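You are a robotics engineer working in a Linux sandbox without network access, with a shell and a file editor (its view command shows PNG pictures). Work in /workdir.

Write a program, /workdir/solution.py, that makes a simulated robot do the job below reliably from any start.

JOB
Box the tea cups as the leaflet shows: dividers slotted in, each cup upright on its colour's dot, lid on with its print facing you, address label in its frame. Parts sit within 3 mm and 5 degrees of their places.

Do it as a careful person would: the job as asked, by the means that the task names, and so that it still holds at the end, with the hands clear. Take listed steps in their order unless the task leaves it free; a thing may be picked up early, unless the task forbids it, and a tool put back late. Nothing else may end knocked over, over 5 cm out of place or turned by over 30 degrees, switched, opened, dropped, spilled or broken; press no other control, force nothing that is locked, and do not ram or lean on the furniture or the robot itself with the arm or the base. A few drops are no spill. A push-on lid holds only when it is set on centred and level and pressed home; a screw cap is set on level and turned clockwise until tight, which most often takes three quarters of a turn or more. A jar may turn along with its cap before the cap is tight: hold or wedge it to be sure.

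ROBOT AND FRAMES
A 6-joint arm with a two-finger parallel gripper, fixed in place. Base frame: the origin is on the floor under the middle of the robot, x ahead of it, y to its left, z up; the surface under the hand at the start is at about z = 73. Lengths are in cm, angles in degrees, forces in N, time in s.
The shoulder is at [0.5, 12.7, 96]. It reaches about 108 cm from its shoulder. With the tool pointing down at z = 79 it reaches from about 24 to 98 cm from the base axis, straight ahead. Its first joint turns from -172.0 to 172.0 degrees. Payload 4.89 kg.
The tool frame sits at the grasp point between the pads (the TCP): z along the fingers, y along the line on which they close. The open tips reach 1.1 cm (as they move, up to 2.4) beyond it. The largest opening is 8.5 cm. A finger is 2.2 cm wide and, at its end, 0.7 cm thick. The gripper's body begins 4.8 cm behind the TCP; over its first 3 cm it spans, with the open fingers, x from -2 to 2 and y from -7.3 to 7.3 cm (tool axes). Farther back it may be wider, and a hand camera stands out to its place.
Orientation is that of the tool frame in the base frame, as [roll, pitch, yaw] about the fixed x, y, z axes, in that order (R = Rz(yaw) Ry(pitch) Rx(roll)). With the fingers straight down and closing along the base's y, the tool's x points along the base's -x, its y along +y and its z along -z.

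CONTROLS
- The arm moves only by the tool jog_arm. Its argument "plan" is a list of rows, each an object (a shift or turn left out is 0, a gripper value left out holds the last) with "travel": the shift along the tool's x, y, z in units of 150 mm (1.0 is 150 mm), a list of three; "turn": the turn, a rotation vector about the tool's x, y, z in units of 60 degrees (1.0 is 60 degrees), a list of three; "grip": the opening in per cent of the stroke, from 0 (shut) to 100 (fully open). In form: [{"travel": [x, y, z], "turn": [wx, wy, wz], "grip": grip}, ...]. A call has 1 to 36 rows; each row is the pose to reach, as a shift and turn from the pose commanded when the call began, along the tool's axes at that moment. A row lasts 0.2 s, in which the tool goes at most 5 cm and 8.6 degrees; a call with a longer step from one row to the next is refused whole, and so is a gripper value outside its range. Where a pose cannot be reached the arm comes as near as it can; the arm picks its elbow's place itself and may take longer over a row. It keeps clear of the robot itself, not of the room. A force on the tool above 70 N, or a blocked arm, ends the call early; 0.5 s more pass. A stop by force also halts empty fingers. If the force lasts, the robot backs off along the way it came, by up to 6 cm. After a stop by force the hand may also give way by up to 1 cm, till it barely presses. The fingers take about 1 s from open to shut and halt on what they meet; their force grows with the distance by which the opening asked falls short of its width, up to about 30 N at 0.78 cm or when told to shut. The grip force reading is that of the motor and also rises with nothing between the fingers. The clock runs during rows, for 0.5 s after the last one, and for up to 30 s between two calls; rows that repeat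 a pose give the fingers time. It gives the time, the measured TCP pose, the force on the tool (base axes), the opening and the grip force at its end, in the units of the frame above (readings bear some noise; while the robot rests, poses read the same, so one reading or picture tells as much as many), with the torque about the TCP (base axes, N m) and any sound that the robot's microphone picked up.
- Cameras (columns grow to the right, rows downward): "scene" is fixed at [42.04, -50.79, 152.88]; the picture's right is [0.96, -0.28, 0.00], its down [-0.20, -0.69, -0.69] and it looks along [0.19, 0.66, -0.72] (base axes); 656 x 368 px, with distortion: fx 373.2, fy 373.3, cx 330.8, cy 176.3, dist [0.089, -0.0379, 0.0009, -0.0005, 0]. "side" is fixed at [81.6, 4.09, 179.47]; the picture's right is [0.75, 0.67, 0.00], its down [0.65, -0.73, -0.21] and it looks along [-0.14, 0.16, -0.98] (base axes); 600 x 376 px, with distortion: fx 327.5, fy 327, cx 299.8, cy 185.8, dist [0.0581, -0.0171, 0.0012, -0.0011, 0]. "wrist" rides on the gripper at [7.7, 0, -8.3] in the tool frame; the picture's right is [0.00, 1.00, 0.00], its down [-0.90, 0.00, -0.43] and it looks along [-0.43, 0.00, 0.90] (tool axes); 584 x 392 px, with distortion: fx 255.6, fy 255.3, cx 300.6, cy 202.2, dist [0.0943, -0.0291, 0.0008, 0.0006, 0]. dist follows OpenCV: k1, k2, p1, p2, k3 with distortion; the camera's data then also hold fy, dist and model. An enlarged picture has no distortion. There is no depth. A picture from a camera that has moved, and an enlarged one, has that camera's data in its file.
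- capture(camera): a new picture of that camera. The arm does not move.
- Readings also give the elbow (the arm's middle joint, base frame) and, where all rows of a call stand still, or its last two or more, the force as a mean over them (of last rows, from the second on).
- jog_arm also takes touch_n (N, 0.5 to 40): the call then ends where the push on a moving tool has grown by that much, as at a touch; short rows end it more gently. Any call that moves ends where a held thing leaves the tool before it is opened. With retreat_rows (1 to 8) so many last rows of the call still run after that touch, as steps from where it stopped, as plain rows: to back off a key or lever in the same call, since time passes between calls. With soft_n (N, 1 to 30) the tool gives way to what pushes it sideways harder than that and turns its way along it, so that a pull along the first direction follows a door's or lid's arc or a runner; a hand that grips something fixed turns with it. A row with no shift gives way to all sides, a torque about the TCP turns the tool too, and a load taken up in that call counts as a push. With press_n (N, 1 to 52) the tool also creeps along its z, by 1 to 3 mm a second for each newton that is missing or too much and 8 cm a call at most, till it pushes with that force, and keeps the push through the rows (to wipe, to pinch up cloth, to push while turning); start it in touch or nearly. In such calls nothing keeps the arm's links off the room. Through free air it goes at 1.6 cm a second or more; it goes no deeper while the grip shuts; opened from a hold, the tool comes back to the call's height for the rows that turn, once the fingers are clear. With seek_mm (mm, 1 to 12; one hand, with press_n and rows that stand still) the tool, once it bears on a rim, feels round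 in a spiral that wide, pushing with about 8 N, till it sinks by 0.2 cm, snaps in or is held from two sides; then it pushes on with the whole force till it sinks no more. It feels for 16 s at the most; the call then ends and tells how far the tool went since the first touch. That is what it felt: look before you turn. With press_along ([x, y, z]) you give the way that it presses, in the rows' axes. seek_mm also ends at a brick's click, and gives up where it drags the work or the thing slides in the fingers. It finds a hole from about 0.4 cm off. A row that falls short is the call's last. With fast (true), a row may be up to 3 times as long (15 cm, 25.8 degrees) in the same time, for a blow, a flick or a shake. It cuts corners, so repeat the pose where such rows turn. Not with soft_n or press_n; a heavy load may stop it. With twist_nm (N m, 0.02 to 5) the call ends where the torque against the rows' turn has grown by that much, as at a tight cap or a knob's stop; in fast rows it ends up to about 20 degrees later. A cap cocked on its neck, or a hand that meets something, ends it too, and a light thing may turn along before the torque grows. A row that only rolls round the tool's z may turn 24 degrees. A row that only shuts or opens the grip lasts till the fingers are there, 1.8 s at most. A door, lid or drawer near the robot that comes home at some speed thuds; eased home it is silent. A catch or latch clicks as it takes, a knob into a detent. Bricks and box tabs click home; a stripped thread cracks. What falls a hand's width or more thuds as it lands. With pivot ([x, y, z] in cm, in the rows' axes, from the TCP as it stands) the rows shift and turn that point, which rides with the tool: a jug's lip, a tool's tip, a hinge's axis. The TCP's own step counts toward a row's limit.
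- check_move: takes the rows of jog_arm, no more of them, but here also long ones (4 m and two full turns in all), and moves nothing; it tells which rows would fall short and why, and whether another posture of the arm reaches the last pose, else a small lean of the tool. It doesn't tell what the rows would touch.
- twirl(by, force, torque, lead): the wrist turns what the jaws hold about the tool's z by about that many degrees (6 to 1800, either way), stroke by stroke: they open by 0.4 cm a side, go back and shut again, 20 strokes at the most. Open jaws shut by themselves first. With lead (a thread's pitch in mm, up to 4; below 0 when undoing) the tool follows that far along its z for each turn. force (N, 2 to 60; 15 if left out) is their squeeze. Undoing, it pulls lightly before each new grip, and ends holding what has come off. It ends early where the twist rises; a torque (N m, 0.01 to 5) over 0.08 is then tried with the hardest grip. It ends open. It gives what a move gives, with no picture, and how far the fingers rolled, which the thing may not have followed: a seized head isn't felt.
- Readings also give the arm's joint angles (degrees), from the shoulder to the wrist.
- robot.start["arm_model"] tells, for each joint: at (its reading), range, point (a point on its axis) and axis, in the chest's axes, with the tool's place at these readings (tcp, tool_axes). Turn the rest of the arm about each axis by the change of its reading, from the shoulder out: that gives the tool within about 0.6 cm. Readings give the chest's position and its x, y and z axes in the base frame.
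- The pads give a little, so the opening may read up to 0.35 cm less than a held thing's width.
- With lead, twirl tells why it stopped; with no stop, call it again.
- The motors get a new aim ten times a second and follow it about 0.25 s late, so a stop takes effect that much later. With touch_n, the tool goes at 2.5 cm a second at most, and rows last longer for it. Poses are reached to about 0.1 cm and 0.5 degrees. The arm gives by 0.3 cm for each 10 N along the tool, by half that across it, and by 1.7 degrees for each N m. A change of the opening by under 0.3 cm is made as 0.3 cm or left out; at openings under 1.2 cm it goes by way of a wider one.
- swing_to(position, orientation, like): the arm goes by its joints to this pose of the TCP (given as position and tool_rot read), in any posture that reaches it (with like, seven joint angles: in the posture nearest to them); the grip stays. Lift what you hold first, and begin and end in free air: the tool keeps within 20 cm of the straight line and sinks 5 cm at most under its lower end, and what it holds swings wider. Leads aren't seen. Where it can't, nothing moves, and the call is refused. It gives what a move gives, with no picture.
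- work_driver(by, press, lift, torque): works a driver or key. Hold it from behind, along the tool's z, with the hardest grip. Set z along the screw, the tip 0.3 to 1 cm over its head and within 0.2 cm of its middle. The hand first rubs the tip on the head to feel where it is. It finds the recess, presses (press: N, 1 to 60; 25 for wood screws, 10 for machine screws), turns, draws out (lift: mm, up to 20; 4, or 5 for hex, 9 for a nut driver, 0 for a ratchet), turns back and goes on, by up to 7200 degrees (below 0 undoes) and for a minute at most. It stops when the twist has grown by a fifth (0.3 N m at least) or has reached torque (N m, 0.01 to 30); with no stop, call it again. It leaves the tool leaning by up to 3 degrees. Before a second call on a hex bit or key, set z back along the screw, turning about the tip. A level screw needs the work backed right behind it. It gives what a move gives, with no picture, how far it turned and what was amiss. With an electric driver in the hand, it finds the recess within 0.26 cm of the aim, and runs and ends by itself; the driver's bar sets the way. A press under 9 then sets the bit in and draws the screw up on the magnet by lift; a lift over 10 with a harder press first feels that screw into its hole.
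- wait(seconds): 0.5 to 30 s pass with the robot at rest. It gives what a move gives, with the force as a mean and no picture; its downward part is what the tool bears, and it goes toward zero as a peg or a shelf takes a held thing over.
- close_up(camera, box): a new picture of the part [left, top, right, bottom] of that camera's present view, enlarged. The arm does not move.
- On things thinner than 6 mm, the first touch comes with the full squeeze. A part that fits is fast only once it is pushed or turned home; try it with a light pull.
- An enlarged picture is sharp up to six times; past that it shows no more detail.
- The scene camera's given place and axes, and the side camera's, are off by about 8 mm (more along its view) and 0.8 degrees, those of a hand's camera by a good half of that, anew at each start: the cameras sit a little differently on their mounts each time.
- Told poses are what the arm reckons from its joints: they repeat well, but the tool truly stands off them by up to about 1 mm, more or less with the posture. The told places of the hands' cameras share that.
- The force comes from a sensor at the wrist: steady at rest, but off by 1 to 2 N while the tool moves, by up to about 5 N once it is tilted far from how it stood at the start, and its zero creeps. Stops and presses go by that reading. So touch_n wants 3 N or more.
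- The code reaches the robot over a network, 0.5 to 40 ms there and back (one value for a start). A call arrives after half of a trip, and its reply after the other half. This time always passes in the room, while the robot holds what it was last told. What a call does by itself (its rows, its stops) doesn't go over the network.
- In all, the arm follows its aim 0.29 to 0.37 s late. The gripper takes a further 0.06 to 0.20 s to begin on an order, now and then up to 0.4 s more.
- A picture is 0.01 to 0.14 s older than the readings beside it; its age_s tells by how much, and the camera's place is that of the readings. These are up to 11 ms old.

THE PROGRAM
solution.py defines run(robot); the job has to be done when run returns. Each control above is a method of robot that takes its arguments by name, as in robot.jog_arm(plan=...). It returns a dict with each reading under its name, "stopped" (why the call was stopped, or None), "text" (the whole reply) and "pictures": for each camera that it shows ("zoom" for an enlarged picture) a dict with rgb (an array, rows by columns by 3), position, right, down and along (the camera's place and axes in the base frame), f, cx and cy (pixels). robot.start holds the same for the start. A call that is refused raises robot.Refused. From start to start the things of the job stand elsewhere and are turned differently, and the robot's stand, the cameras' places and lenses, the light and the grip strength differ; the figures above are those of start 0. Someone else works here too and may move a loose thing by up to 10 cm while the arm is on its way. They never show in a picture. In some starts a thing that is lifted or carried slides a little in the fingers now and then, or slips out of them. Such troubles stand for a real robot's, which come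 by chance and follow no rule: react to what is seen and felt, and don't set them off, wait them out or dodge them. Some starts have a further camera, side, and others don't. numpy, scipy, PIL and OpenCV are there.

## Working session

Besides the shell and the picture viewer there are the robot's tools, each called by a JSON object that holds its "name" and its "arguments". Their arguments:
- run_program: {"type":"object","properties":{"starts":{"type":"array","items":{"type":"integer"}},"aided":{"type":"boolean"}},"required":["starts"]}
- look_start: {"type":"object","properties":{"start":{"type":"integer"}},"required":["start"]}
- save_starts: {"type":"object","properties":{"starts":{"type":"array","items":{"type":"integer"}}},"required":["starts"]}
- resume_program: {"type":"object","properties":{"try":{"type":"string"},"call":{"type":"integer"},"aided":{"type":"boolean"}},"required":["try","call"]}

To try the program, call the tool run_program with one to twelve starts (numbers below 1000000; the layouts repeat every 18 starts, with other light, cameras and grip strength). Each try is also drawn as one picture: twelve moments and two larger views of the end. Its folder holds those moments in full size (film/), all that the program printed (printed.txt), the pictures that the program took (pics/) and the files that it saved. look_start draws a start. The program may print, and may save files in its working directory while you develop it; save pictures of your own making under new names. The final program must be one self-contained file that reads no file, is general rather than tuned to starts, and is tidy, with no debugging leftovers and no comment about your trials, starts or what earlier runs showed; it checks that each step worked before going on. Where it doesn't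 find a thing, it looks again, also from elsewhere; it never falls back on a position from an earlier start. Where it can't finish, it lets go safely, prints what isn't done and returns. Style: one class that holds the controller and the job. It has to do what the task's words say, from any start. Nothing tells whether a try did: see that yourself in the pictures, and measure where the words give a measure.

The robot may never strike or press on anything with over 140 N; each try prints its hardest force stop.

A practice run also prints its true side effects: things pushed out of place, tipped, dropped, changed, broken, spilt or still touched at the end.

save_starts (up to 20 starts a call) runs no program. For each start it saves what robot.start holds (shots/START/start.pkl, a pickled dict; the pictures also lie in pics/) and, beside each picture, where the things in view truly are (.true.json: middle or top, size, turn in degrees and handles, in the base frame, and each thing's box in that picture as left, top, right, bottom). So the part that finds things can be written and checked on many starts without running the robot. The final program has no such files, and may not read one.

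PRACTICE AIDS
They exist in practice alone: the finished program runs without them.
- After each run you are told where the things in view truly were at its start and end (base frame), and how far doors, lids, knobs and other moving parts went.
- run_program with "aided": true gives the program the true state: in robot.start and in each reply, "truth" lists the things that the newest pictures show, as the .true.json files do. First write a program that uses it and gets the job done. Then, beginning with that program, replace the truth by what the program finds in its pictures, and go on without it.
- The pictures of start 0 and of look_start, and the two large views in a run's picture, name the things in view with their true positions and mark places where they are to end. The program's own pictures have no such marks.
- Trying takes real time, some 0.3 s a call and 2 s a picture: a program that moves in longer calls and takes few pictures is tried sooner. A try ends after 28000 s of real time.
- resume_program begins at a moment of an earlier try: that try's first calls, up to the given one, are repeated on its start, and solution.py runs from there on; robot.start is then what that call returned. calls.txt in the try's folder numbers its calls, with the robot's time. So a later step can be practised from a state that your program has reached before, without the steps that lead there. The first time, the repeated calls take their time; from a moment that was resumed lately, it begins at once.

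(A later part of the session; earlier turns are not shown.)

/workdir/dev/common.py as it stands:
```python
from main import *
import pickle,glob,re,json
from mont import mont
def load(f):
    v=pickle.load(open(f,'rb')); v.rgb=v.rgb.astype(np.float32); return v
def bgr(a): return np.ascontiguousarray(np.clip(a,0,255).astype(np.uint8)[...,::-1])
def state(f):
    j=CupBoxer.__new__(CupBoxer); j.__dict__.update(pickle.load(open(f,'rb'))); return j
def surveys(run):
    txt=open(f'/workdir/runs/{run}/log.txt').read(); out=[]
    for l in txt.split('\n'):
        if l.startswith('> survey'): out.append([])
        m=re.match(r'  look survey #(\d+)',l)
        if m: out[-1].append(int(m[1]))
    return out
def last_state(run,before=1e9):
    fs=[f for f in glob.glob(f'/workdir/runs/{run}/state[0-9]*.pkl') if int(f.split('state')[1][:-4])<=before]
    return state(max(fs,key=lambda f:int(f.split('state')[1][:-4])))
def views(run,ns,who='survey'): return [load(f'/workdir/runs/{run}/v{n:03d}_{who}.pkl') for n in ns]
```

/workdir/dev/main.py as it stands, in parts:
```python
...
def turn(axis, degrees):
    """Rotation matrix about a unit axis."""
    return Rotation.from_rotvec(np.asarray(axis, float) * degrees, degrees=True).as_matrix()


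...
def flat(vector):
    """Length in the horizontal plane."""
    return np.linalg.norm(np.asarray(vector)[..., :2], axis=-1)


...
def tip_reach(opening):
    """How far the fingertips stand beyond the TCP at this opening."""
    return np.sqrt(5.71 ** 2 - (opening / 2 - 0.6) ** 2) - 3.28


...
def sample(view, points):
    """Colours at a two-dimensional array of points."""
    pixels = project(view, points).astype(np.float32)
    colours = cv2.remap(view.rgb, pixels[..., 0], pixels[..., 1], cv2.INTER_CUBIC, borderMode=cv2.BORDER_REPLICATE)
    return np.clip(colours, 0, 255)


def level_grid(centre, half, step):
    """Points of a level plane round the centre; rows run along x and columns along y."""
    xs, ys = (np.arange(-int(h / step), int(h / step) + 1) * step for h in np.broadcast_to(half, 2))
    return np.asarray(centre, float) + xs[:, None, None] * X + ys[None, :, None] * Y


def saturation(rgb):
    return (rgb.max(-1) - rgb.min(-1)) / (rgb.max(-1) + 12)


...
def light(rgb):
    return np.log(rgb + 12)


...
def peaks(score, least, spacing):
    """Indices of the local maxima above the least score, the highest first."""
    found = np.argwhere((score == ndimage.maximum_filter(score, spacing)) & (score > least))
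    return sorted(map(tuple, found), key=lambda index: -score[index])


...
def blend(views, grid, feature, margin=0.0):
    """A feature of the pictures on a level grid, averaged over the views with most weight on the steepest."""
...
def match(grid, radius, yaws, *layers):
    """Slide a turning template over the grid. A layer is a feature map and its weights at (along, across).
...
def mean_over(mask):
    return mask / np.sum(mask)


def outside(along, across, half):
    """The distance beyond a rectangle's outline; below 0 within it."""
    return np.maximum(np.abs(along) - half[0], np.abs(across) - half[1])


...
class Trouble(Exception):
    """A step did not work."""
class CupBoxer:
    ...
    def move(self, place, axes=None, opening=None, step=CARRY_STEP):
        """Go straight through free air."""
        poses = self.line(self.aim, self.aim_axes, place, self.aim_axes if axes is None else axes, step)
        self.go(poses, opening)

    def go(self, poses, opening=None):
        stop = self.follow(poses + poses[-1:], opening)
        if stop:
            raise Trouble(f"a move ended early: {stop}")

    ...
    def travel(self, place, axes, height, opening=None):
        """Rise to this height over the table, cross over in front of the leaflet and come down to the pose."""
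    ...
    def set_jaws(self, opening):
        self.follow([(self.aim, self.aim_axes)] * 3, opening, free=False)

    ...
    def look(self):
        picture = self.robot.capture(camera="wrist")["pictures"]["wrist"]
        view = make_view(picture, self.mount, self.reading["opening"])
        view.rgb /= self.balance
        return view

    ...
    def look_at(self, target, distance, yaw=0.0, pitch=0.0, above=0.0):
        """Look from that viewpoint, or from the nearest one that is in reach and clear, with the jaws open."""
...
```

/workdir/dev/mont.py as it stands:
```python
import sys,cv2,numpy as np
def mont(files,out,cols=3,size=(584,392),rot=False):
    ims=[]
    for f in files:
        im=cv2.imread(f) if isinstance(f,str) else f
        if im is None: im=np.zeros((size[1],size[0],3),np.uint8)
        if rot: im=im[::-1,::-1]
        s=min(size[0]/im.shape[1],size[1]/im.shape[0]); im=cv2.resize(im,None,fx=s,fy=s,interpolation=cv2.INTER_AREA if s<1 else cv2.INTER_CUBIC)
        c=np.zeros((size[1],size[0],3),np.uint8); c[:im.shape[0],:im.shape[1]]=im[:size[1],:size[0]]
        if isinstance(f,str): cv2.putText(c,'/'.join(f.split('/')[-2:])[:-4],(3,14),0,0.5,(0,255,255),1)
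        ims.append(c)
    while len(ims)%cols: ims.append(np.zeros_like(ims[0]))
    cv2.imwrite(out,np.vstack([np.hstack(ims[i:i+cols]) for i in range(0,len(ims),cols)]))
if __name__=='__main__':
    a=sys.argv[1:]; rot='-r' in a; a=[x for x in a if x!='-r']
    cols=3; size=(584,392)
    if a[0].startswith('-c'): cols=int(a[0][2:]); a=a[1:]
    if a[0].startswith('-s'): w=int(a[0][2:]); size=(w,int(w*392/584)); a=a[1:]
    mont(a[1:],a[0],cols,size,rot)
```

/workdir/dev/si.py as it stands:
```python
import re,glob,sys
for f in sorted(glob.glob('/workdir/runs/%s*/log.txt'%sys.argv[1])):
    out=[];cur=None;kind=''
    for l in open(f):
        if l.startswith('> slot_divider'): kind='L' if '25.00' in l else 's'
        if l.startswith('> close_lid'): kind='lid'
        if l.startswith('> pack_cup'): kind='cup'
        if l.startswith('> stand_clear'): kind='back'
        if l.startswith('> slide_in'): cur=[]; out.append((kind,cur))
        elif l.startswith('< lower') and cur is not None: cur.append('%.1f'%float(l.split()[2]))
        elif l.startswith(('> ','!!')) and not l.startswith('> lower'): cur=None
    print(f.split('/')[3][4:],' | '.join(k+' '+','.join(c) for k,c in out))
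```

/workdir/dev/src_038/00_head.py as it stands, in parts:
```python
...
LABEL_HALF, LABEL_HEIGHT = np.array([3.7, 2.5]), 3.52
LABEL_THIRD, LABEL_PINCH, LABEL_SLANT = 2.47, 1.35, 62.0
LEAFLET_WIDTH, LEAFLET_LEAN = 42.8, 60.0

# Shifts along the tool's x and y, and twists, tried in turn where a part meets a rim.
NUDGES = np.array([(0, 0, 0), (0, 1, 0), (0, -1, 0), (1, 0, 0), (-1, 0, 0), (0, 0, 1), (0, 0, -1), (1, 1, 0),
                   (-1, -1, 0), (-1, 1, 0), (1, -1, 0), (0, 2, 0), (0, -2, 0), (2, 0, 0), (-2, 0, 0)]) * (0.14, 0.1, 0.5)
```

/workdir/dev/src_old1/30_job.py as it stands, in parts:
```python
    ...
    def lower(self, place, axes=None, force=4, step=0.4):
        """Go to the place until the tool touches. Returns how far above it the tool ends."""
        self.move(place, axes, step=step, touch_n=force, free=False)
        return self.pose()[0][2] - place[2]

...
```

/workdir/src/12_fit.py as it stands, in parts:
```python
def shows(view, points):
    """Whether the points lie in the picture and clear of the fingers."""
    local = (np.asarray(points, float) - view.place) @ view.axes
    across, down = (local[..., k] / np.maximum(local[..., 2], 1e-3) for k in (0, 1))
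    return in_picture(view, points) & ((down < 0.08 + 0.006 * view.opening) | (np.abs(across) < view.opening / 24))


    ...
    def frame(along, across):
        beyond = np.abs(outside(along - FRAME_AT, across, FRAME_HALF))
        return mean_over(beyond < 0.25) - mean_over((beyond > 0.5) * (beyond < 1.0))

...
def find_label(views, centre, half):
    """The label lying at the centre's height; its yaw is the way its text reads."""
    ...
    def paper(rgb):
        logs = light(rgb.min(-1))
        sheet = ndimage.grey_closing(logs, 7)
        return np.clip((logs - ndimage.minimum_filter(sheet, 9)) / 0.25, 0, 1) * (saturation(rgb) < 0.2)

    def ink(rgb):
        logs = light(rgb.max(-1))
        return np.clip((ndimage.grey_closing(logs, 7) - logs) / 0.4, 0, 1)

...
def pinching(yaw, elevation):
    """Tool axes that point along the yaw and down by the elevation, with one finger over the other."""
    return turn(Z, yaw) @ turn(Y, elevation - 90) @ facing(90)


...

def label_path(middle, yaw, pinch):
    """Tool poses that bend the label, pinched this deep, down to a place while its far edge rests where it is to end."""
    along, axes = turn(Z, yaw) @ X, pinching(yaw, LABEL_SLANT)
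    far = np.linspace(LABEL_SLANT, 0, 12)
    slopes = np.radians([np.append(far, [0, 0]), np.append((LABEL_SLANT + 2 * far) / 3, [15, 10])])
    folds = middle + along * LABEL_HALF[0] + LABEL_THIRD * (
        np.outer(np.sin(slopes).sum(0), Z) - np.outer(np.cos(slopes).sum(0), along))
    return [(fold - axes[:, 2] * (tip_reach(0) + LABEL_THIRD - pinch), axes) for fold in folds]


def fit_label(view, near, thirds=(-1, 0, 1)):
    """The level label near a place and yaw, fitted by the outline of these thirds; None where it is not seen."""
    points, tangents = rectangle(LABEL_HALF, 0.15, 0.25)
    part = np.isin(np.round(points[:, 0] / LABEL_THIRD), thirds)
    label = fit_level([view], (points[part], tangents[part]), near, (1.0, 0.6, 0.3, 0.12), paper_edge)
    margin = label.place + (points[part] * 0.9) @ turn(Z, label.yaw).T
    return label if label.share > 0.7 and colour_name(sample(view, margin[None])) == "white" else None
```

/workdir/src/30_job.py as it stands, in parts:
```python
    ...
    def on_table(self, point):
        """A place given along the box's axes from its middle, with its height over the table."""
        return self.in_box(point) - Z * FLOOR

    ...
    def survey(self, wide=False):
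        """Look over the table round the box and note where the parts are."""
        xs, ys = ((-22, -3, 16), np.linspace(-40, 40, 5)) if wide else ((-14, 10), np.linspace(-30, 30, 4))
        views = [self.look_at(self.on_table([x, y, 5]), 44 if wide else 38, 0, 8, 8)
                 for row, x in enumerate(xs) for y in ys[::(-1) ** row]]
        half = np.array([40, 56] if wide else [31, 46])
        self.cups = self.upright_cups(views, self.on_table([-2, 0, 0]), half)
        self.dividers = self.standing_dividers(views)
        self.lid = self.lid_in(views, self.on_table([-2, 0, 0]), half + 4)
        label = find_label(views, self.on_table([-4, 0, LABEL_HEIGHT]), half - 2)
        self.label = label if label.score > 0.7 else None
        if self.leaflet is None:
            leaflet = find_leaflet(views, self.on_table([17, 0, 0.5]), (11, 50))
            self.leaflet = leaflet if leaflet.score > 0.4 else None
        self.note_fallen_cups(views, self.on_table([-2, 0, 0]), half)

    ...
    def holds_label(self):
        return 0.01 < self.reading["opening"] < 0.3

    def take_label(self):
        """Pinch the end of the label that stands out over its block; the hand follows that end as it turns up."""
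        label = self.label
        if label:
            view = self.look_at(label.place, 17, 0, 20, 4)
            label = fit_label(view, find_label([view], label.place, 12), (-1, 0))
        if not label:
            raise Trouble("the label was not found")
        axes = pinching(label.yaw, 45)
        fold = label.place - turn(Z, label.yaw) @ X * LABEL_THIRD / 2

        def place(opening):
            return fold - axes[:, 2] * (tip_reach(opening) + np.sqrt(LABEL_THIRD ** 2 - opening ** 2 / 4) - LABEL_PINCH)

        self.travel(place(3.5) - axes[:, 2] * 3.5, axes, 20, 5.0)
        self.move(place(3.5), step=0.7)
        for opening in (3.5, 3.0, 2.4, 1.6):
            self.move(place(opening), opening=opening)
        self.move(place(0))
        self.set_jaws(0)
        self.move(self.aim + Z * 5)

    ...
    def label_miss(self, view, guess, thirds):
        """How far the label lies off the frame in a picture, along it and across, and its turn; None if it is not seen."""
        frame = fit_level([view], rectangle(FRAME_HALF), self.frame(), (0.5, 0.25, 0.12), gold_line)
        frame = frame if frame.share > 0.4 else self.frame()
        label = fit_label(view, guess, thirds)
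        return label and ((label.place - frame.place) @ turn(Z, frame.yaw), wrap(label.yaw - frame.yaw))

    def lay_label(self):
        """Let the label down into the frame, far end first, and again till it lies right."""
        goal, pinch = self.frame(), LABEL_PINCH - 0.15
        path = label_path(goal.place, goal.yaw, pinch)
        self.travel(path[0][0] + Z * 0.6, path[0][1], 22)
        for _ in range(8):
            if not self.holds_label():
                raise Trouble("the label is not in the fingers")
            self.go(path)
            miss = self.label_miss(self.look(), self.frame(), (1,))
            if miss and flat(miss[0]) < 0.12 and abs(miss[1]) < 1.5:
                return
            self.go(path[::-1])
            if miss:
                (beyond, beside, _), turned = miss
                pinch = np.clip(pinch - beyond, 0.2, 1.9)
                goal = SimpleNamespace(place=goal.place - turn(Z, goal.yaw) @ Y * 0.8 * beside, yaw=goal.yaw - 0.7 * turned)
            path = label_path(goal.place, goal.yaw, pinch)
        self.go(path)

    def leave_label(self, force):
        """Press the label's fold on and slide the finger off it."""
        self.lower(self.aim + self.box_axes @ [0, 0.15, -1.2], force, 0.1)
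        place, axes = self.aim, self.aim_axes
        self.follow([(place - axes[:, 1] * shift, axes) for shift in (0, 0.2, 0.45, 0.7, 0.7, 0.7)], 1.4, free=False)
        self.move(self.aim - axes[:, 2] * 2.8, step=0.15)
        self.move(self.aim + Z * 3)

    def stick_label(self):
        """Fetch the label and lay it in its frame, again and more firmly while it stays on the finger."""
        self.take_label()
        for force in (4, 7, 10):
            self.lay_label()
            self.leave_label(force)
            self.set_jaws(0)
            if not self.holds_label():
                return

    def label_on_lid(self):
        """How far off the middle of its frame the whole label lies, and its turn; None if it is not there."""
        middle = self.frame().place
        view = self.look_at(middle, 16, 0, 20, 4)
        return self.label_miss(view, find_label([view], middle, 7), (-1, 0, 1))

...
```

View /workdir/v/m.png

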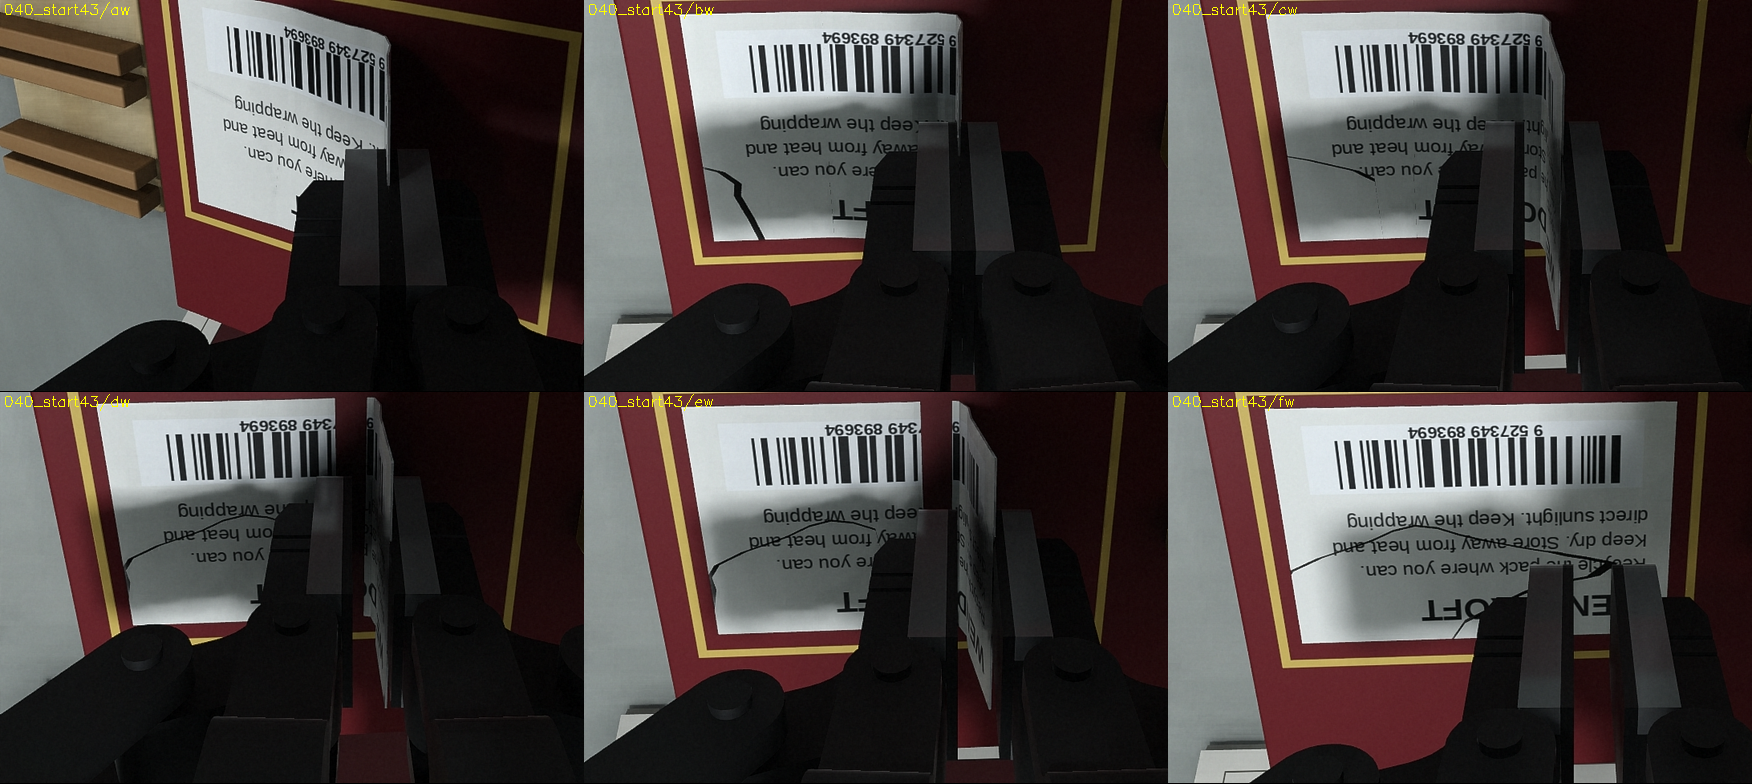

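```bash
cd /workdir && python3 - <<'EOF'
p='src/12_fit.py'; s=open(p).read()
a=s.index('def label_path'); b=s.index('def fit_label')
s=s[:a]+'''def label_path(goal, slopes):
    """Tool poses that give the label's thirds these slopes while its far edge rests where it is to end.

    The goal has the label's place and yaw, and the depth to which its near third is pinched.
    """
    along = turn(Z, goal.yaw) @ X
    lengths = LABEL_THIRD + np.array([0, 0, tip_reach(0) - goal.pinch])
    return [(goal.place + along * (LABEL_HALF[0] - lengths @ np.cos(np.radians(row))) + Z * (lengths @ np.sin(np.radians(row))),
             pinching(goal.yaw, row[2])) for row in slopes]


'''+s[b:]
open(p,'w').write(s)
p='src/00_head.py'; s=open(p).read()
s=s.replace('''LABEL_THIRD, LABEL_PINCH, LABEL_SLANT = 2.47, 1.35, 62.0
''','''LABEL_THIRD, LABEL_PINCH = 2.47, 1.35
''')
s=s.replace('''
# Shifts along the tool's''','''
# Slopes of the label's far, middle and near third as it is let down, and as the hand then stands up over it.
LETTING_DOWN = np.vstack([np.linspace((62, 62, 62), (0, 21, 62), 12), (0, 15, 62), (0, 10, 62)])
STANDING_UP = np.linspace((0, 10, 62), (0, 4, 91), 9)

# Shifts along the tool's''')
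open(p,'w').write(s)
p='src/30_job.py'; s=open(p).read()
a=s.index('    def lay_label'); b=s.index('    def label_on_lid')
s=s[:a]+'''    def lay_label(self):
        """Let the label down into the frame, far end first, and again till it lies right; then stand the hand up."""
        goal = self.frame()
        goal.pinch = LABEL_PINCH - 0.1
        place, axes = label_path(goal, LETTING_DOWN)[0]
        self.travel(place + Z * 0.6, axes, 22)
        for tries_left in range(7, -1, -1):
            if not self.holds_label():
                raise Trouble("the label is not in the fingers")
            self.go(label_path(goal, LETTING_DOWN))
            miss = self.label_miss(self.look(), self.frame(), (1,))
            if not tries_left or miss and flat(miss[0]) < 0.13 and abs(miss[1]) < 1.5:
                break
            self.go(label_path(goal, LETTING_DOWN[::-1]))
            if miss:
                (beyond, beside, _), turned = miss
                goal.pinch = np.clip(goal.pinch - beyond, 0.2, 1.9)
                goal.place = goal.place - turn(Z, goal.yaw) @ Y * 0.8 * beside
                goal.yaw -= 0.7 * turned
        self.go(label_path(goal, STANDING_UP))

    def leave_label(self):
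        """Press the label on with the front fingertip, and draw the other finger off its glued side."""
        self.set_jaws(0.6)
        self.lower(self.aim - Z * 2.4, 8, 0.2)
        self.move(self.aim + self.box_axes @ [0, 0.8, 3.2], step=0.15)
        self.move(self.aim + Z * 4)

    def stick_label(self):
        """Fetch the label and lay it in its frame, again if it stays on a finger."""
        self.take_label()
        for _ in range(3):
            self.lay_label()
            self.leave_label()
            self.set_jaws(0)
            if not self.holds_label():
                return

'''+s[b:]
open(p,'w').write(s)
EOF
dev/build.sh; cd dev; cat > t10.py <<'EOF'
from common import *
run='038_start53'
j=last_state(run,60); S=surveys(run); print(S)
print(open(f'/workdir/runs/{run}/printed.txt').read())
ims=[]
for k,ns in enumerate(S):
    vs=views(run,ns); wide=len(ns)>8
    half=np.array([40, 56] if wide else [31, 46])
    l=find_label(vs,j.on_table([-4,0,LABEL_HEIGHT]),half-2); P=j.on_table([3.55,-35.1,LABEL_HEIGHT]); l2=find_label(vs,P,2)
    print(l,l2,P)
    if k==0:
        for v in vs:
            g=level_grid(P,8,0.05)
            if shows(v,P): ims.append(bgr(sample(v,g)))
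        ims+= [bgr(vs[0].rgb),bgr(vs[-1].rgb)]
mont(ims,'/workdir/v/m.png',3,(500,336))
EOF
python3 t10.py
```

```text
[[22, 24, 26, 28, 30, 32, 34, 36], [311, 313, 315, 317, 319, 321, 323, 325], [330, 332, 334, 336, 338, 340, 342, 344, 346, 348, 350, 352, 354, 356, 358]]
!! take_label #306 the label was not found
!! not home label_is_home #309
!! take_label #325 the label was not found
!! not home label_is_home #328
Done: the cups are boxed, the lid is on and the label is in its frame.

namespace(place=array([ 86.12607324, -18.73084907,  76.49175283]), yaw=np.float64(0.0), score=np.float64(0.6526795625686646)) namespace(place=array([ 85.56867178, -23.23244031,  76.49175283]), yaw=np.float64(0.0), score=np.float64(0.19296184182167053)) [ 86.01867178 -23.08244031  76.49175283]
namespace(place=array([ 86.87607324, -18.73084907,  76.49175283]), yaw=np.float64(0.0), score=np.float64(0.5942562818527222)) namespace(place=array([ 85.56867178, -23.23244031,  76.49175283]), yaw=np.float64(0.0), score=np.float64(0.18529367446899414)) [ 86.01867178 -23.08244031  76.49175283]
namespace(place=array([ 86.12607324, -23.23084907,  76.49175283]), yaw=np.float64(0.0), score=np.float64(0.7713080048561096)) namespace(place=array([ 85.56867178, -23.23244031,  76.49175283]), yaw=np.float64(0.0), score=np.float64(0.2386765033006668)) [ 86.01867178 -23.08244031  76.49175283]
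```

View /workdir/v/m.png

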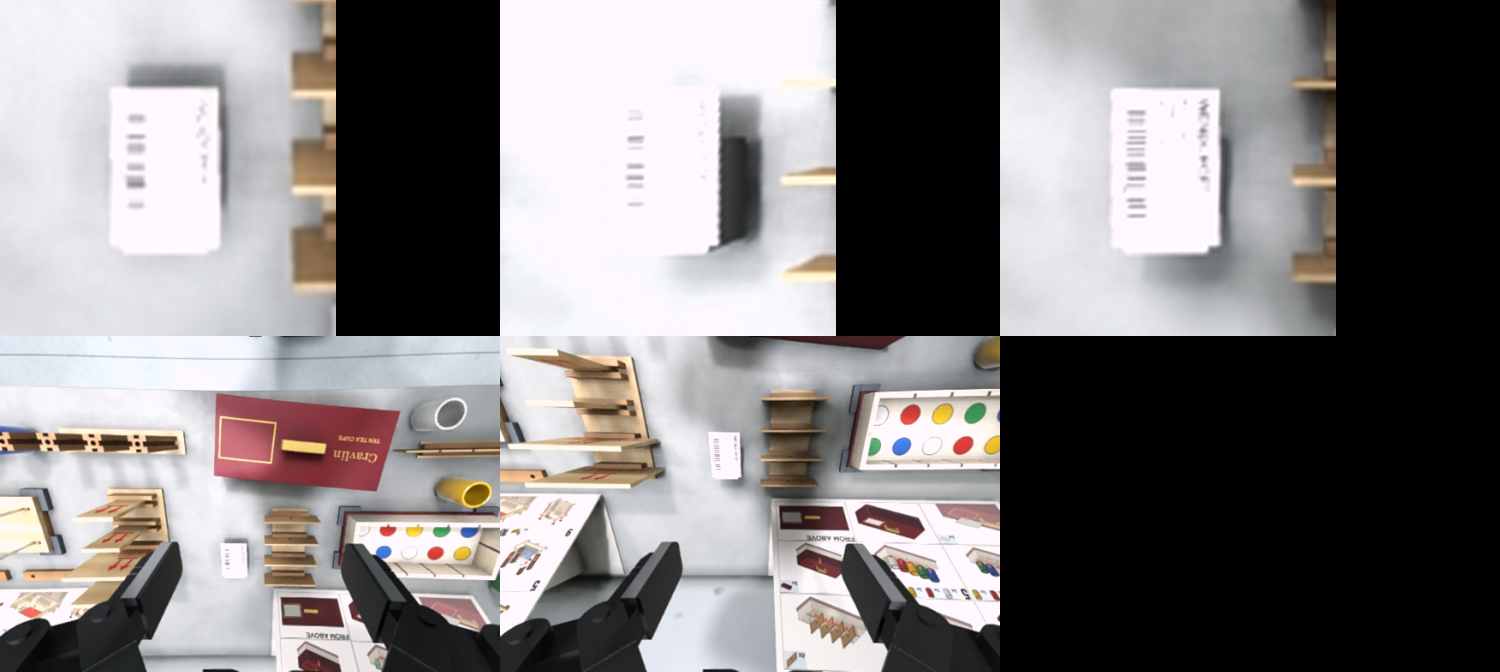

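```bash
cd /workdir/dev && cat > t10.py <<'EOF'
from common import *
import sys
from multiprocessing import Pool
def maps(views,centre,half,kp,ki):
    grid = level_grid(centre, half, 0.15)
    def paper(rgb):
        logs = light(rgb.min(-1))
        sheet = ndimage.grey_closing(logs, 7)
        return np.clip((logs - ndimage.minimum_filter(sheet, 9)) / kp, 0, 1) * (saturation(rgb) < 0.2)
    def ink(rgb):
        logs = light(rgb.max(-1))
        return np.clip((ndimage.grey_closing(logs, 7) - logs) / ki, 0, 1)
    def margin(along, across):
        beyond = outside(along, across, LABEL_HALF)
        return mean_over((beyond < -0.08) * (beyond > -0.4)) - mean_over((beyond > 0.1) * (beyond < 0.45))
    def barcode(along, across):
        return mean_over(outside(along, across + 1.4, (2.5, 0.45)) < 0) - mean_over(np.abs(outside(along, across, LABEL_HALF)) < 0.3)
    score, yaw = match(grid, 5.2, range(0, 360, 4), (blend(views, grid, paper), margin), (blend(views, grid, ink), barcode))
    return [(grid[i],yaw[i],score[i]) for i in peaks(score,0.2,20)]
def one(run):
    j=last_state(run,60); vs=views(run,surveys(run)[0]); P=j.on_table([3.55,-35.1,LABEL_HEIGHT]); out=run+' b%3d'%np.median([np.median(v.rgb) for v in vs])
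    for kp,ki in ((0.25,0.4),(0.12,0.2),(0.08,0.15),(0.12,0.4)):
        c=maps(vs,j.on_table([-4,0,LABEL_HEIGHT]),np.array([29,44]),kp,ki)
        t=[(k,x) for k,x in enumerate(c) if flat(x[0]-P)<1]; o=[x for x in c if flat(x[0]-P)>1]
        out+=' | %d %.2f/%.2f y%3d'%(t[0][0],t[0][1][2],o[0][2],t[0][1][1]) if t else ' | none'
    return out
runs=[f.split('/')[-1] for f in sorted(glob.glob('/workdir/runs/03[378]*'))]
with Pool(2) as p:
    for o in p.imap(one,runs): print(o)
EOF
time OMP_NUM_THREADS=1 python3 t10.py
```

```text
033_start18 b 89 | 0 1.22/0.70 y  0 | 0 1.35/0.93 y  0 | 0 1.37/0.98 y  0 | 0 1.19/0.79 y  0
033_start19 b113 | 0 1.24/0.70 y  0 | 0 1.27/0.86 y  0 | 0 1.25/0.90 y  0 | 0 1.19/0.77 y  0
033_start20 b129 | 0 1.05/0.67 y  0 | 0 1.24/0.89 y  0 | 0 1.30/0.98 y  0 | 0 1.00/0.65 y  0
033_start21 b134 | 0 1.14/0.72 y  0 | 0 1.32/0.90 y  0 | 0 1.35/0.98 y  0 | 0 1.13/0.72 y  0
033_start22 b148 | 0 1.07/0.62 y  0 | 0 1.23/0.75 y  0 | 0 1.23/0.82 y  0 | 0 1.11/0.62 y  0
033_start23 b142 | 0 0.99/0.61 y  0 | 0 1.21/0.85 y  0 | 0 1.24/0.88 y  0 | 0 1.04/0.60 y  0
033_start24 b 98 | 0 1.14/0.60 y  0 | 0 1.30/0.89 y  0 | 0 1.32/0.94 y  0 | 0 1.08/0.68 y  0
033_start25 b125 | 0 1.09/0.62 y  0 | 0 1.32/0.89 y  0 | 0 1.36/0.97 y  0 | 0 1.13/0.69 y  0
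033_start26 b125 | 0 1.19/0.69 y  0 | 0 1.37/0.99 y  0 | 0 1.40/1.06 y  0 | 0 1.15/0.76 y  0
033_start27 b108 | 0 1.24/0.70 y  0 | 0 1.35/0.96 y  0 | 0 1.36/1.02 y  0 | 0 1.20/0.82 y  0
033_start28 b106 | 0 1.27/0.71 y  0 | 0 1.33/0.88 y  0 | 0 1.33/0.92 y  0 | 0 1.23/0.80 y  0
033_start29 b118 | 0 1.21/0.68 y  0 | 0 1.35/0.92 y  0 | 0 1.36/0.96 y  0 | 0 1.20/0.78 y  0
037_start30 b 97 | 0 1.13/0.69 y  0 | 0 1.32/0.96 y  0 | 0 1.35/1.01 y  0 | 0 1.09/0.75 y  0
037_start31 b119 | 0 1.19/0.69 y  0 | 0 1.31/0.92 y  0 | 0 1.33/0.98 y  0 | 0 1.17/0.77 y  0
037_start32 b107 | 0 1.16/0.68 y  0 | 0 1.35/0.99 y  0 | 0 1.38/1.05 y  0 | 0 1.13/0.78 y  0
037_start33 b114 | 0 1.22/0.73 y  0 | 0 1.35/0.97 y  0 | 0 1.36/1.04 y  0 | 0 1.20/0.81 y  0
037_start34 b112 | 0 1.31/0.76 y  0 | 0 1.36/0.90 y  0 | 0 1.34/0.93 y  0 | 0 1.29/0.82 y  0
037_start35 b111 | 0 1.23/0.68 y  0 | 0 1.31/0.87 y  0 | 0 1.33/0.92 y  0 | 0 1.20/0.74 y  0
037_start36 b 98 | 0 1.33/0.76 y  0 | 0 1.39/0.91 y  0 | 0 1.39/0.96 y  0 | 0 1.30/0.82 y  0
037_start37 b127 | 0 1.10/0.60 y  0 | 0 1.20/0.81 y  0 | 0 1.21/0.89 y  0 | 0 1.07/0.67 y  0
037_start38 b130 | 0 1.10/0.70 y  0 | 0 1.28/0.87 y  0 | 0 1.31/0.97 y  0 | 0 1.09/0.68 y  0
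037_start39 b115 | 0 1.34/0.72 y  0 | 0 1.41/0.89 y  0 | 0 1.41/0.96 y  0 | 0 1.32/0.79 y  0
037_start40 b103 | 0 1.28/0.73 y  0 | 0 1.36/0.95 y  0 | 0 1.35/1.01 y  0 | 0 1.24/0.83 y  0
037_start41 b105 | 0 1.28/0.74 y  0 | 0 1.35/0.94 y  0 | 0 1.36/0.97 y  0 | 0 1.24/0.83 y  0
038_start42 b102 | 0 1.24/0.69 y  0 | 0 1.35/0.95 y  0 | 0 1.35/0.98 y  0 | 0 1.19/0.80 y  0
038_start43 b100 | 0 1.26/0.73 y  0 | 0 1.34/0.92 y  0 | 0 1.33/0.96 y  0 | 0 1.23/0.80 y  0
038_start44 b107 | 0 1.30/0.76 y  0 | 0 1.41/0.96 y  0 | 0 1.42/1.02 y  0 | 0 1.28/0.84 y  0
038_start45 b121 | 0 1.23/0.71 y  0 | 0 1.38/0.97 y  0 | 0 1.41/1.01 y  0 | 0 1.22/0.81 y  0
038_start46 b125 | 0 1.15/0.61 y  0 | 0 1.32/0.88 y  0 | 0 1.34/0.96 y  0 | 0 1.14/0.69 y  0
038_start47 b121 | 0 1.22/0.71 y  0 | 0 1.32/0.91 y  0 | 0 1.33/0.94 y  0 | 0 1.20/0.80 y  0
038_start48 b107 | 0 1.03/0.57 y  0 | 0 1.26/0.91 y  0 | 0 1.31/1.00 y  0 | 0 0.99/0.67 y  0
038_start49 b140 | 0 1.07/0.61 y  0 | 0 1.28/0.93 y  0 | 0 1.31/1.01 y  0 | 0 1.06/0.71 y  0
038_start50 b115 | 0 1.31/0.75 y  0 | 0 1.35/0.91 y  0 | 0 1.34/0.95 y  0 | 0 1.27/0.81 y  0
038_start51 b121 | 0 1.15/0.64 y  0 | 0 1.32/0.93 y  0 | 0 1.35/1.02 y  0 | 0 1.13/0.73 y  0
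038_start52 b111 | 0 1.14/0.66 y  0 | 0 1.33/0.93 y  0 | 0 1.35/0.98 y  0 | 0 1.14/0.74 y  0
038_start53 b166 | 1 0.59/0.65 y  0 | 0 0.80/0.71 y  0 | 0 0.87/0.72 y  0 | 0 0.65/0.63 y  0
real	3m10.935s
user	5m46.829s
sys	0m30.766s
```

```bash
cd /workdir && python3 - <<'EOF'
p='src/12_fit.py'; s=open(p).read()
s=s.replace("ndimage.minimum_filter(sheet, 9)) / 0.25, 0, 1)","ndimage.minimum_filter(sheet, 9)) / 0.12, 0, 1)").replace("(ndimage.grey_closing(logs, 7) - logs) / 0.4, 0, 1)","(ndimage.grey_closing(logs, 7) - logs) / 0.2, 0, 1)")
open(p,'w').write(s)
p='src/30_job.py'; s=open(p).read()
s=s.replace("label if label.score > 0.7 else None","label if label.score > 0.5 else None")
s=s.replace('''    def take_label(self):
        """Pinch the end of the label that stands out over its block; the hand follows that end as it turns up."""
        label = self.label
        if label:
            view = self.look_at(label.place, 17, 0, 20, 4)
            label = fit_label(view, find_label([view], label.place, 12), (-1, 0))
        if not label:
            raise Trouble("the label was not found")
''','''    def measure_label(self):
        """Look closely at the label on its block, from one side after another till its outline is clear."""
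        for yaw, pitch in ((0, 20), (0, 0), (60, 15), (-60, 15)) if self.label else ():
            view = self.look_at(self.label.place, 17, yaw, pitch, 4)
            label = fit_label(view, find_label([view], self.label.place, 12), (-1, 0))
            if label:
                return label
        raise Trouble("the label was not found")

    def take_label(self):
        """Pinch the end of the label that stands out over its block; the hand follows that end as it turns up."""
        label = self.measure_label()
''')
open(p,'w').write(s)
EOF
dev/build.sh; python3 dev/si.py 033;python3 dev/si.py 037; python3 dev/si.py 038; cd dev; cat > t11.py <<'EOF'
from common import *
for f in sorted(glob.glob('/workdir/runs/03[378]*/v*_take_label.pkl')):
    run=f.split('/')[3]; j=last_state(run,60); v=load(f); P=j.on_table([3.55,-35.1,LABEL_HEIGHT])
    g=find_label([v],P+[2,3,0],12); l=fit_label(v,g,(-1,0))
    print(run[-2:],'%.2f'%g.score,l and ((l.place-P)[:2].round(2).tolist(),round(l.yaw,1),round(l.share,2)),end=' | ')
print()
import collections; ok=collections.Counter(); n=0
for f in sorted(glob.glob('/workdir/runs/03[78]*/v*_lay_label.pkl'))[::3]:
    run=f.split('/')[3]; j=last_state(run,60); v=load(f); l=fit_label(v,j.frame(),(1,))
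    if not l: continue
    n+=1
    for d in ((0.7,0,0),(-0.7,0,0),(1.2,0,0),(-1.2,0,0),(0,0.7,0),(0,-0.7,0),(0,1.2,0),(0,-1.2,0),(0,0,8),(0,0,-8),(0,0,15),(0,0,-15)):
        m=fit_label(v,SimpleNamespace(place=l.place+[d[0],d[1],0],yaw=l.yaw+d[2]),(1,))
        ok[d,'none' if not m else 'ok' if flat(m.place-l.place)<0.1 else 'WRONG']+=1
print(n,dict(ok))
EOF
python3 t11.py
```

```text
start18 L 0.1 | s 4.0,4.0,0.0 | s 1.8 | s 0.1 | s 0.0 | lid 4.3,4.2,4.3,4.3,0.3,3.5
start19 L 0.1 | s 0.0 | s 0.0 | s 0.0 | s 0.1 | lid 0.2,3.5
start20 L 0.1 | s 1.7 | s 3.8,1.8 | s 0.0 | s 4.0,4.0,4.0,3.9,3.9,4.0,4.0,3.9,3.9,3.9,3.9,3.9,3.9,3.8,3.7 | back 0.1 | s 3.9,3.9,3.9,3.8,3.8,3.7,3.7,3.5,3.5,3.6,3.6,3.8,3.4,3.1,3.1 | back 0.2 | s 4.0,4.0,3.8,3.9,3.8,3.8,3.8,3.8,3.8,3.8,3.7,3.7,3.8,3.5,3.4 | back 0.2 | s 4.1,4.0,4.0,3.9,3.9,3.7,3.7,3.7,3.7,3.8,3.7,3.5,3.8,3.6,3.5 | back 0.2 | s 4.6,4.5,4.5,4.3,4.4,4.4,4.2,4.2,4.2,4.1,4.1,4.0,4.0,3.9,3.9 | back 0.2
start21 L -0.0 | s 0.0 | s 3.8,4.0,0.0 | s 0.1 | s 0.1 | lid 0.3,3.5
start22 L 0.1 | s 4.0,4.4,4.5,3.9,4.5,4.5,4.3,3.9,4.7,4.7,1.5 | s 4.0,4.0,3.9,3.9,4.0,4.0,4.0,3.9,4.0,3.9,3.7,4.0,3.9,4.0,3.9 | back 0.1 | s 1.7 | s 0.5 | s 1.7 | lid 0.3,3.5
start23 L 0.0 | s 1.7 | s 0.0 | s 0.1 | s -0.0
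start24 L -0.0 | s 3.7,4.0,1.8 | s 0.1 | s 3.8,4.0,3.9,0.0 | s 0.1 | lid 4.2,4.3,4.2,4.3,4.4,4.3,4.3,4.2,4.2,0.3,3.5
start25 L 0.0 | s 0.0 | s 0.0 | s 0.0 | s -0.0 | lid 0.3,3.5
start26 L 0.1 | s 3.8,4.0,4.0,3.9,3.9,0.0 | s 0.0 | s 0.0 | s 3.9,0.1 | lid 0.3,3.5
start27 L 0.0 | s 0.1 | s 4.0,4.0,4.0,3.9,3.9,3.9,3.8,3.7,3.8,3.7,3.9,3.7,3.8,3.6,3.6 | back 0.1 | s 0.0 | s 4.0,3.9,4.0,3.8,3.9,3.9,3.9,3.4,3.9,3.9,4.0,4.0,4.0,0.0 | s 3.9,3.8,0.0 | lid 0.4,3.3
start28 L 0.1 | s 0.0 | s -0.0 | s 0.1 | s -0.0 | lid 0.3,3.5
start29 L -0.0 | s 0.0 | s 0.0 | s 0.1 | s -0.0 | lid 4.2,0.3,3.4
start30 L 4.0,3.9,0.1 | s 0.1 | s 0.0 | s 0.0 | s 1.8 | lid 4.3,4.3,0.3,3.4
start31 L 3.8,2.4 | s 0.0 | s 0.1 | s 0.0 | s 0.0 | lid 0.3,3.5
start32 L 0.1 | s 0.0 | s 1.9 | s 0.0 | s 0.1 | lid 4.3,0.2,3.5
start33 L 0.1 | s 0.1 | s 0.1 | s 0.0 | s 0.0 | lid 0.2,3.5
start34 L 0.1 | s 1.8 | s 3.9,2.1 | s 0.0 | back 0.3 | back 0.2 | back 0.2 | back 0.1 | back 0.5
start35 L -0.0 | s 0.0 | s 0.0 | s 0.0 | s 0.0 | lid 0.3,3.4
start36 L 4.0,3.7,4.2,3.6,3.9,3.4,3.2,3.0,3.0,3.0,2.9,2.4
start37 L 3.9,0.8 | s 1.7 | s 0.0 | s 3.8,3.9,3.4,3.9,0.5 | s 0.1 | lid 0.3,3.5
start38 L 0.0 | s 3.9,4.4,3.9,3.9,0.5 | s 0.3 | s 2.0 | s 0.3 | back 0.2 | lid 0.3,3.5
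start39 L 0.1 | s 0.1 | s 0.0 | s 0.0 | s -0.0 | lid 0.3,3.5
start40 L 0.0 | s 3.9,3.9,4.1,4.6,2.6 | s 1.8 | s 4.0,4.1,0.5 | s 1.7 | lid 4.3,4.3,4.2,4.2,4.2,4.2,4.2,4.1,0.2,3.5
start41 L 3.9,0.0 | s 0.0 | s 0.0 | s 0.0 | s 0.0 | lid 4.3,0.2,3.5
start42 L 3.2,3.0,3.0,2.9,2.8,2.6,2.1,1.9,2.1,2.0,2.3,2.0,2.1,2.5,2.3 | back 2.4,2.4,2.4,1.3,1.3,1.1 | L 4.1,3.8,3.9,3.6,3.3,3.9,4.6,5.1,3.1,3.1,3.7,3.0,3.1,2.8,2.6 | back 1.5,1.4,1.8,1.5,1.4,1.4,1.4,1.4,1.8,1.4,1.8,2.5,2.5,2.4,1.3 | L 3.9,0.0 | s 0.1 | s 0.0 | s 0.1 | s 0.1 | lid 0.3,3.5
start43 L -0.0 | s 0.1 | s 0.0 | s 0.0 | s 3.9,0.1 | lid 0.2,3.5
start44 L 0.0 | s 3.9,4.0,4.0,4.0,0.0 | s 0.1 | s 0.0 | s 0.1 | lid 4.3,4.3,0.4,3.4
start45 L 3.4,3.2,2.0,1.9,1.9,2.0,1.9,1.9,1.9,1.9,2.1,2.0,1.9,2.5,1.9 | back 1.4,1.4,1.4,1.3,1.1 | L 0.0 | s 0.1 | s 0.0 | s 0.0 | s 0.1 | lid 0.2,3.5
start46 L 0.0 | s 0.1 | s 0.1 | s 0.1 | s 0.0 | lid 4.2,0.3,3.5
start47 L 0.1 | s 1.8 | s -0.0 | s 0.1 | s 0.5 | lid 0.2,3.5
start48 L 0.1 | s 4.0,4.0,1.9 | s 3.8,4.0,3.8,0.0 | s 1.8 | s 0.1 | lid 0.2,3.5
start49 L 0.1 | s 4.0,4.1,4.0,4.0,4.0,0.0 | s -0.0 | s 0.1 | s 0.0 | lid 4.2,4.3,4.3,4.3,4.3,4.2,4.3,4.1,4.2,4.3,4.3,4.2,4.3,4.3,4.3 | back 0.1 | lid 4.2,0.3,3.5
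start50 L 3.6,3.7,4.3,0.2 | s 0.0 | s 0.1 | s 0.0 | s 0.1 | lid 4.2,4.2,4.3,4.2,4.2,4.3,4.2,4.1,4.3,4.3,4.2,4.2,4.3,4.3,4.2 | back 0.1 | lid 0.2,3.5
start51 L 0.1 | s 4.0,-0.0 | s 4.0,-0.0 | s 0.1 | s 0.1 | lid 0.3,3.5
start52 L 0.1 | s -0.0 | s -0.0 | s 0.1 | s 0.1 | lid 4.2,0.3,3.5
start53 L 0.0 | s 0.1 | s 4.0,0.1 | s -0.0 | s 0.0 | lid 4.3,4.3,0.2,3.5
18 1.38 ([-0.05, -0.07], np.float64(0.0), np.float64(1.0)) | 19 1.15 ([-0.01, -0.1], np.float64(0.1), np.float64(1.0)) | 21 1.30 ([-0.04, -0.09], np.float64(0.0), np.float64(1.0)) | 22 1.15 ([-0.02, -0.09], np.float64(0.0), np.float64(1.0)) | 24 1.26 ([0.0, -0.04], np.float64(0.1), np.float64(1.0)) | 24 1.36 ([2.02, 0.12], np.float64(4.6), np.float64(1.0)) | 24 1.21 ([2.54, 0.26], np.float64(5.5), np.float64(0.72)) | 24 1.20 ([2.5, 0.23], np.float64(5.5), np.float64(0.72)) | 24 1.20 None | 25 1.14 ([0.03, -0.08], np.float64(0.0), np.float64(1.0)) | 26 1.15 ([-0.01, -0.05], np.float64(-0.0), np.float64(1.0)) | 27 1.27 ([-0.09, -0.08], np.float64(-0.2), np.float64(1.0)) | 28 1.15 ([-0.01, -0.06], np.float64(0.0), np.float64(1.0)) | 28 1.15 ([1.33, -0.16], np.float64(-0.3), np.float64(1.0)) | 28 1.13 ([4.15, -0.17], np.float64(1.1), np.float64(1.0)) | 28 1.10 ([4.17, -0.17], np.float64(1.1), np.float64(0.99)) | 29 1.22 ([-0.02, -0.1], np.float64(-0.0), np.float64(1.0)) | 30 1.19 ([0.05, -0.06], np.float64(0.1), np.float64(1.0)) | 31 1.34 ([-0.05, -0.08], np.float64(-0.2), np.float64(1.0)) | 32 1.07 ([0.01, -0.09], np.float64(0.1), np.float64(1.0)) | 33 1.19 ([0.04, -0.06], np.float64(-0.1), np.float64(1.0)) | 35 1.17 ([0.01, -0.02], np.float64(-0.0), np.float64(1.0)) | 37 1.24 ([-0.02, -0.07], np.float64(0.1), np.float64(1.0)) | 38 1.06 ([0.08, -0.09], np.float64(-0.0), np.float64(1.0)) | 39 1.26 None | 40 1.25 ([-0.05, -0.08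], np.float64(-0.1), np.float64(1.0)) | 41 1.27 ([-0.07, -0.08], np.float64(0.1), np.float64(1.0)) | 42 1.40 ([-0.03, -0.12], np.float64(0.1), np.float64(1.0)) | 43 1.17 ([-0.02, -0.07], np.float64(-0.1), np.float64(1.0)) | 44 1.08 ([-0.04, -0.05], np.float64(0.0), np.float64(1.0)) | 45 1.31 ([-0.04, -0.05], np.float64(0.0), np.float64(1.0)) | 46 1.15 ([-0.08, -0.1], np.float64(0.1), np.float64(1.0)) | 47 1.12 ([-0.01, -0.02], np.float64(-0.0), np.float64(1.0)) | 48 1.10 ([0.02, -0.06], np.float64(-0.1), np.float64(1.0)) | 49 1.33 ([-0.04, -0.1], np.float64(-0.0), np.float64(1.0)) | 50 1.18 ([-0.04, -0.06], np.float64(-0.0), np.float64(1.0)) | 51 1.16 ([0.0, -0.09], np.float64(0.1), np.float64(1.0)) | 52 1.33 ([-0.06, -0.08], np.float64(0.1), np.float64(1.0)) | 53 1.15 ([0.03, -0.1], np.float64(-0.0), np.float64(1.0)) | 
19 {((0.7, 0, 0), 'ok'): 19, ((-0.7, 0, 0), 'ok'): 19, ((1.2, 0, 0), 'WRONG'): 12, ((-1.2, 0, 0), 'ok'): 19, ((0, 0.7, 0), 'ok'): 19, ((0, -0.7, 0), 'ok'): 19, ((0, 1.2, 0), 'ok'): 18, ((0, -1.2, 0), 'ok'): 19, ((0, 0, 8), 'ok'): 19, ((0, 0, -8), 'ok'): 19, ((0, 0, 15), 'ok'): 19, ((0, 0, -15), 'ok'): 19, ((1.2, 0, 0), 'none'): 7, ((0, 1.2, 0), 'WRONG'): 1}
```

```bash
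cd /workdir/dev && cat > t11.py <<'EOF'
from common import *
f=glob.glob('/workdir/runs/037_start39/v*_take_label.pkl')[0]
run=f.split('/')[3]; j=last_state(run,60); v=load(f); P=j.on_table([3.55,-35.1,LABEL_HEIGHT])
g=find_label([v],P+[2,3,0],12); print(g,P); print(find_label([v],P,7))
cv2.imwrite('/workdir/v/m.png',bgr(v.rgb))
EOF
python3 t11.py
```

```text
namespace(place=array([ 81.04320854, -23.26771008,  76.38663546]), yaw=np.float64(0.0), score=np.float64(1.257227897644043)) [ 80.99320854 -23.11771008  76.38663546]
namespace(place=array([ 80.99320854, -23.26771008,  76.38663546]), yaw=np.float64(0.0), score=np.float64(1.223833441734314))
```

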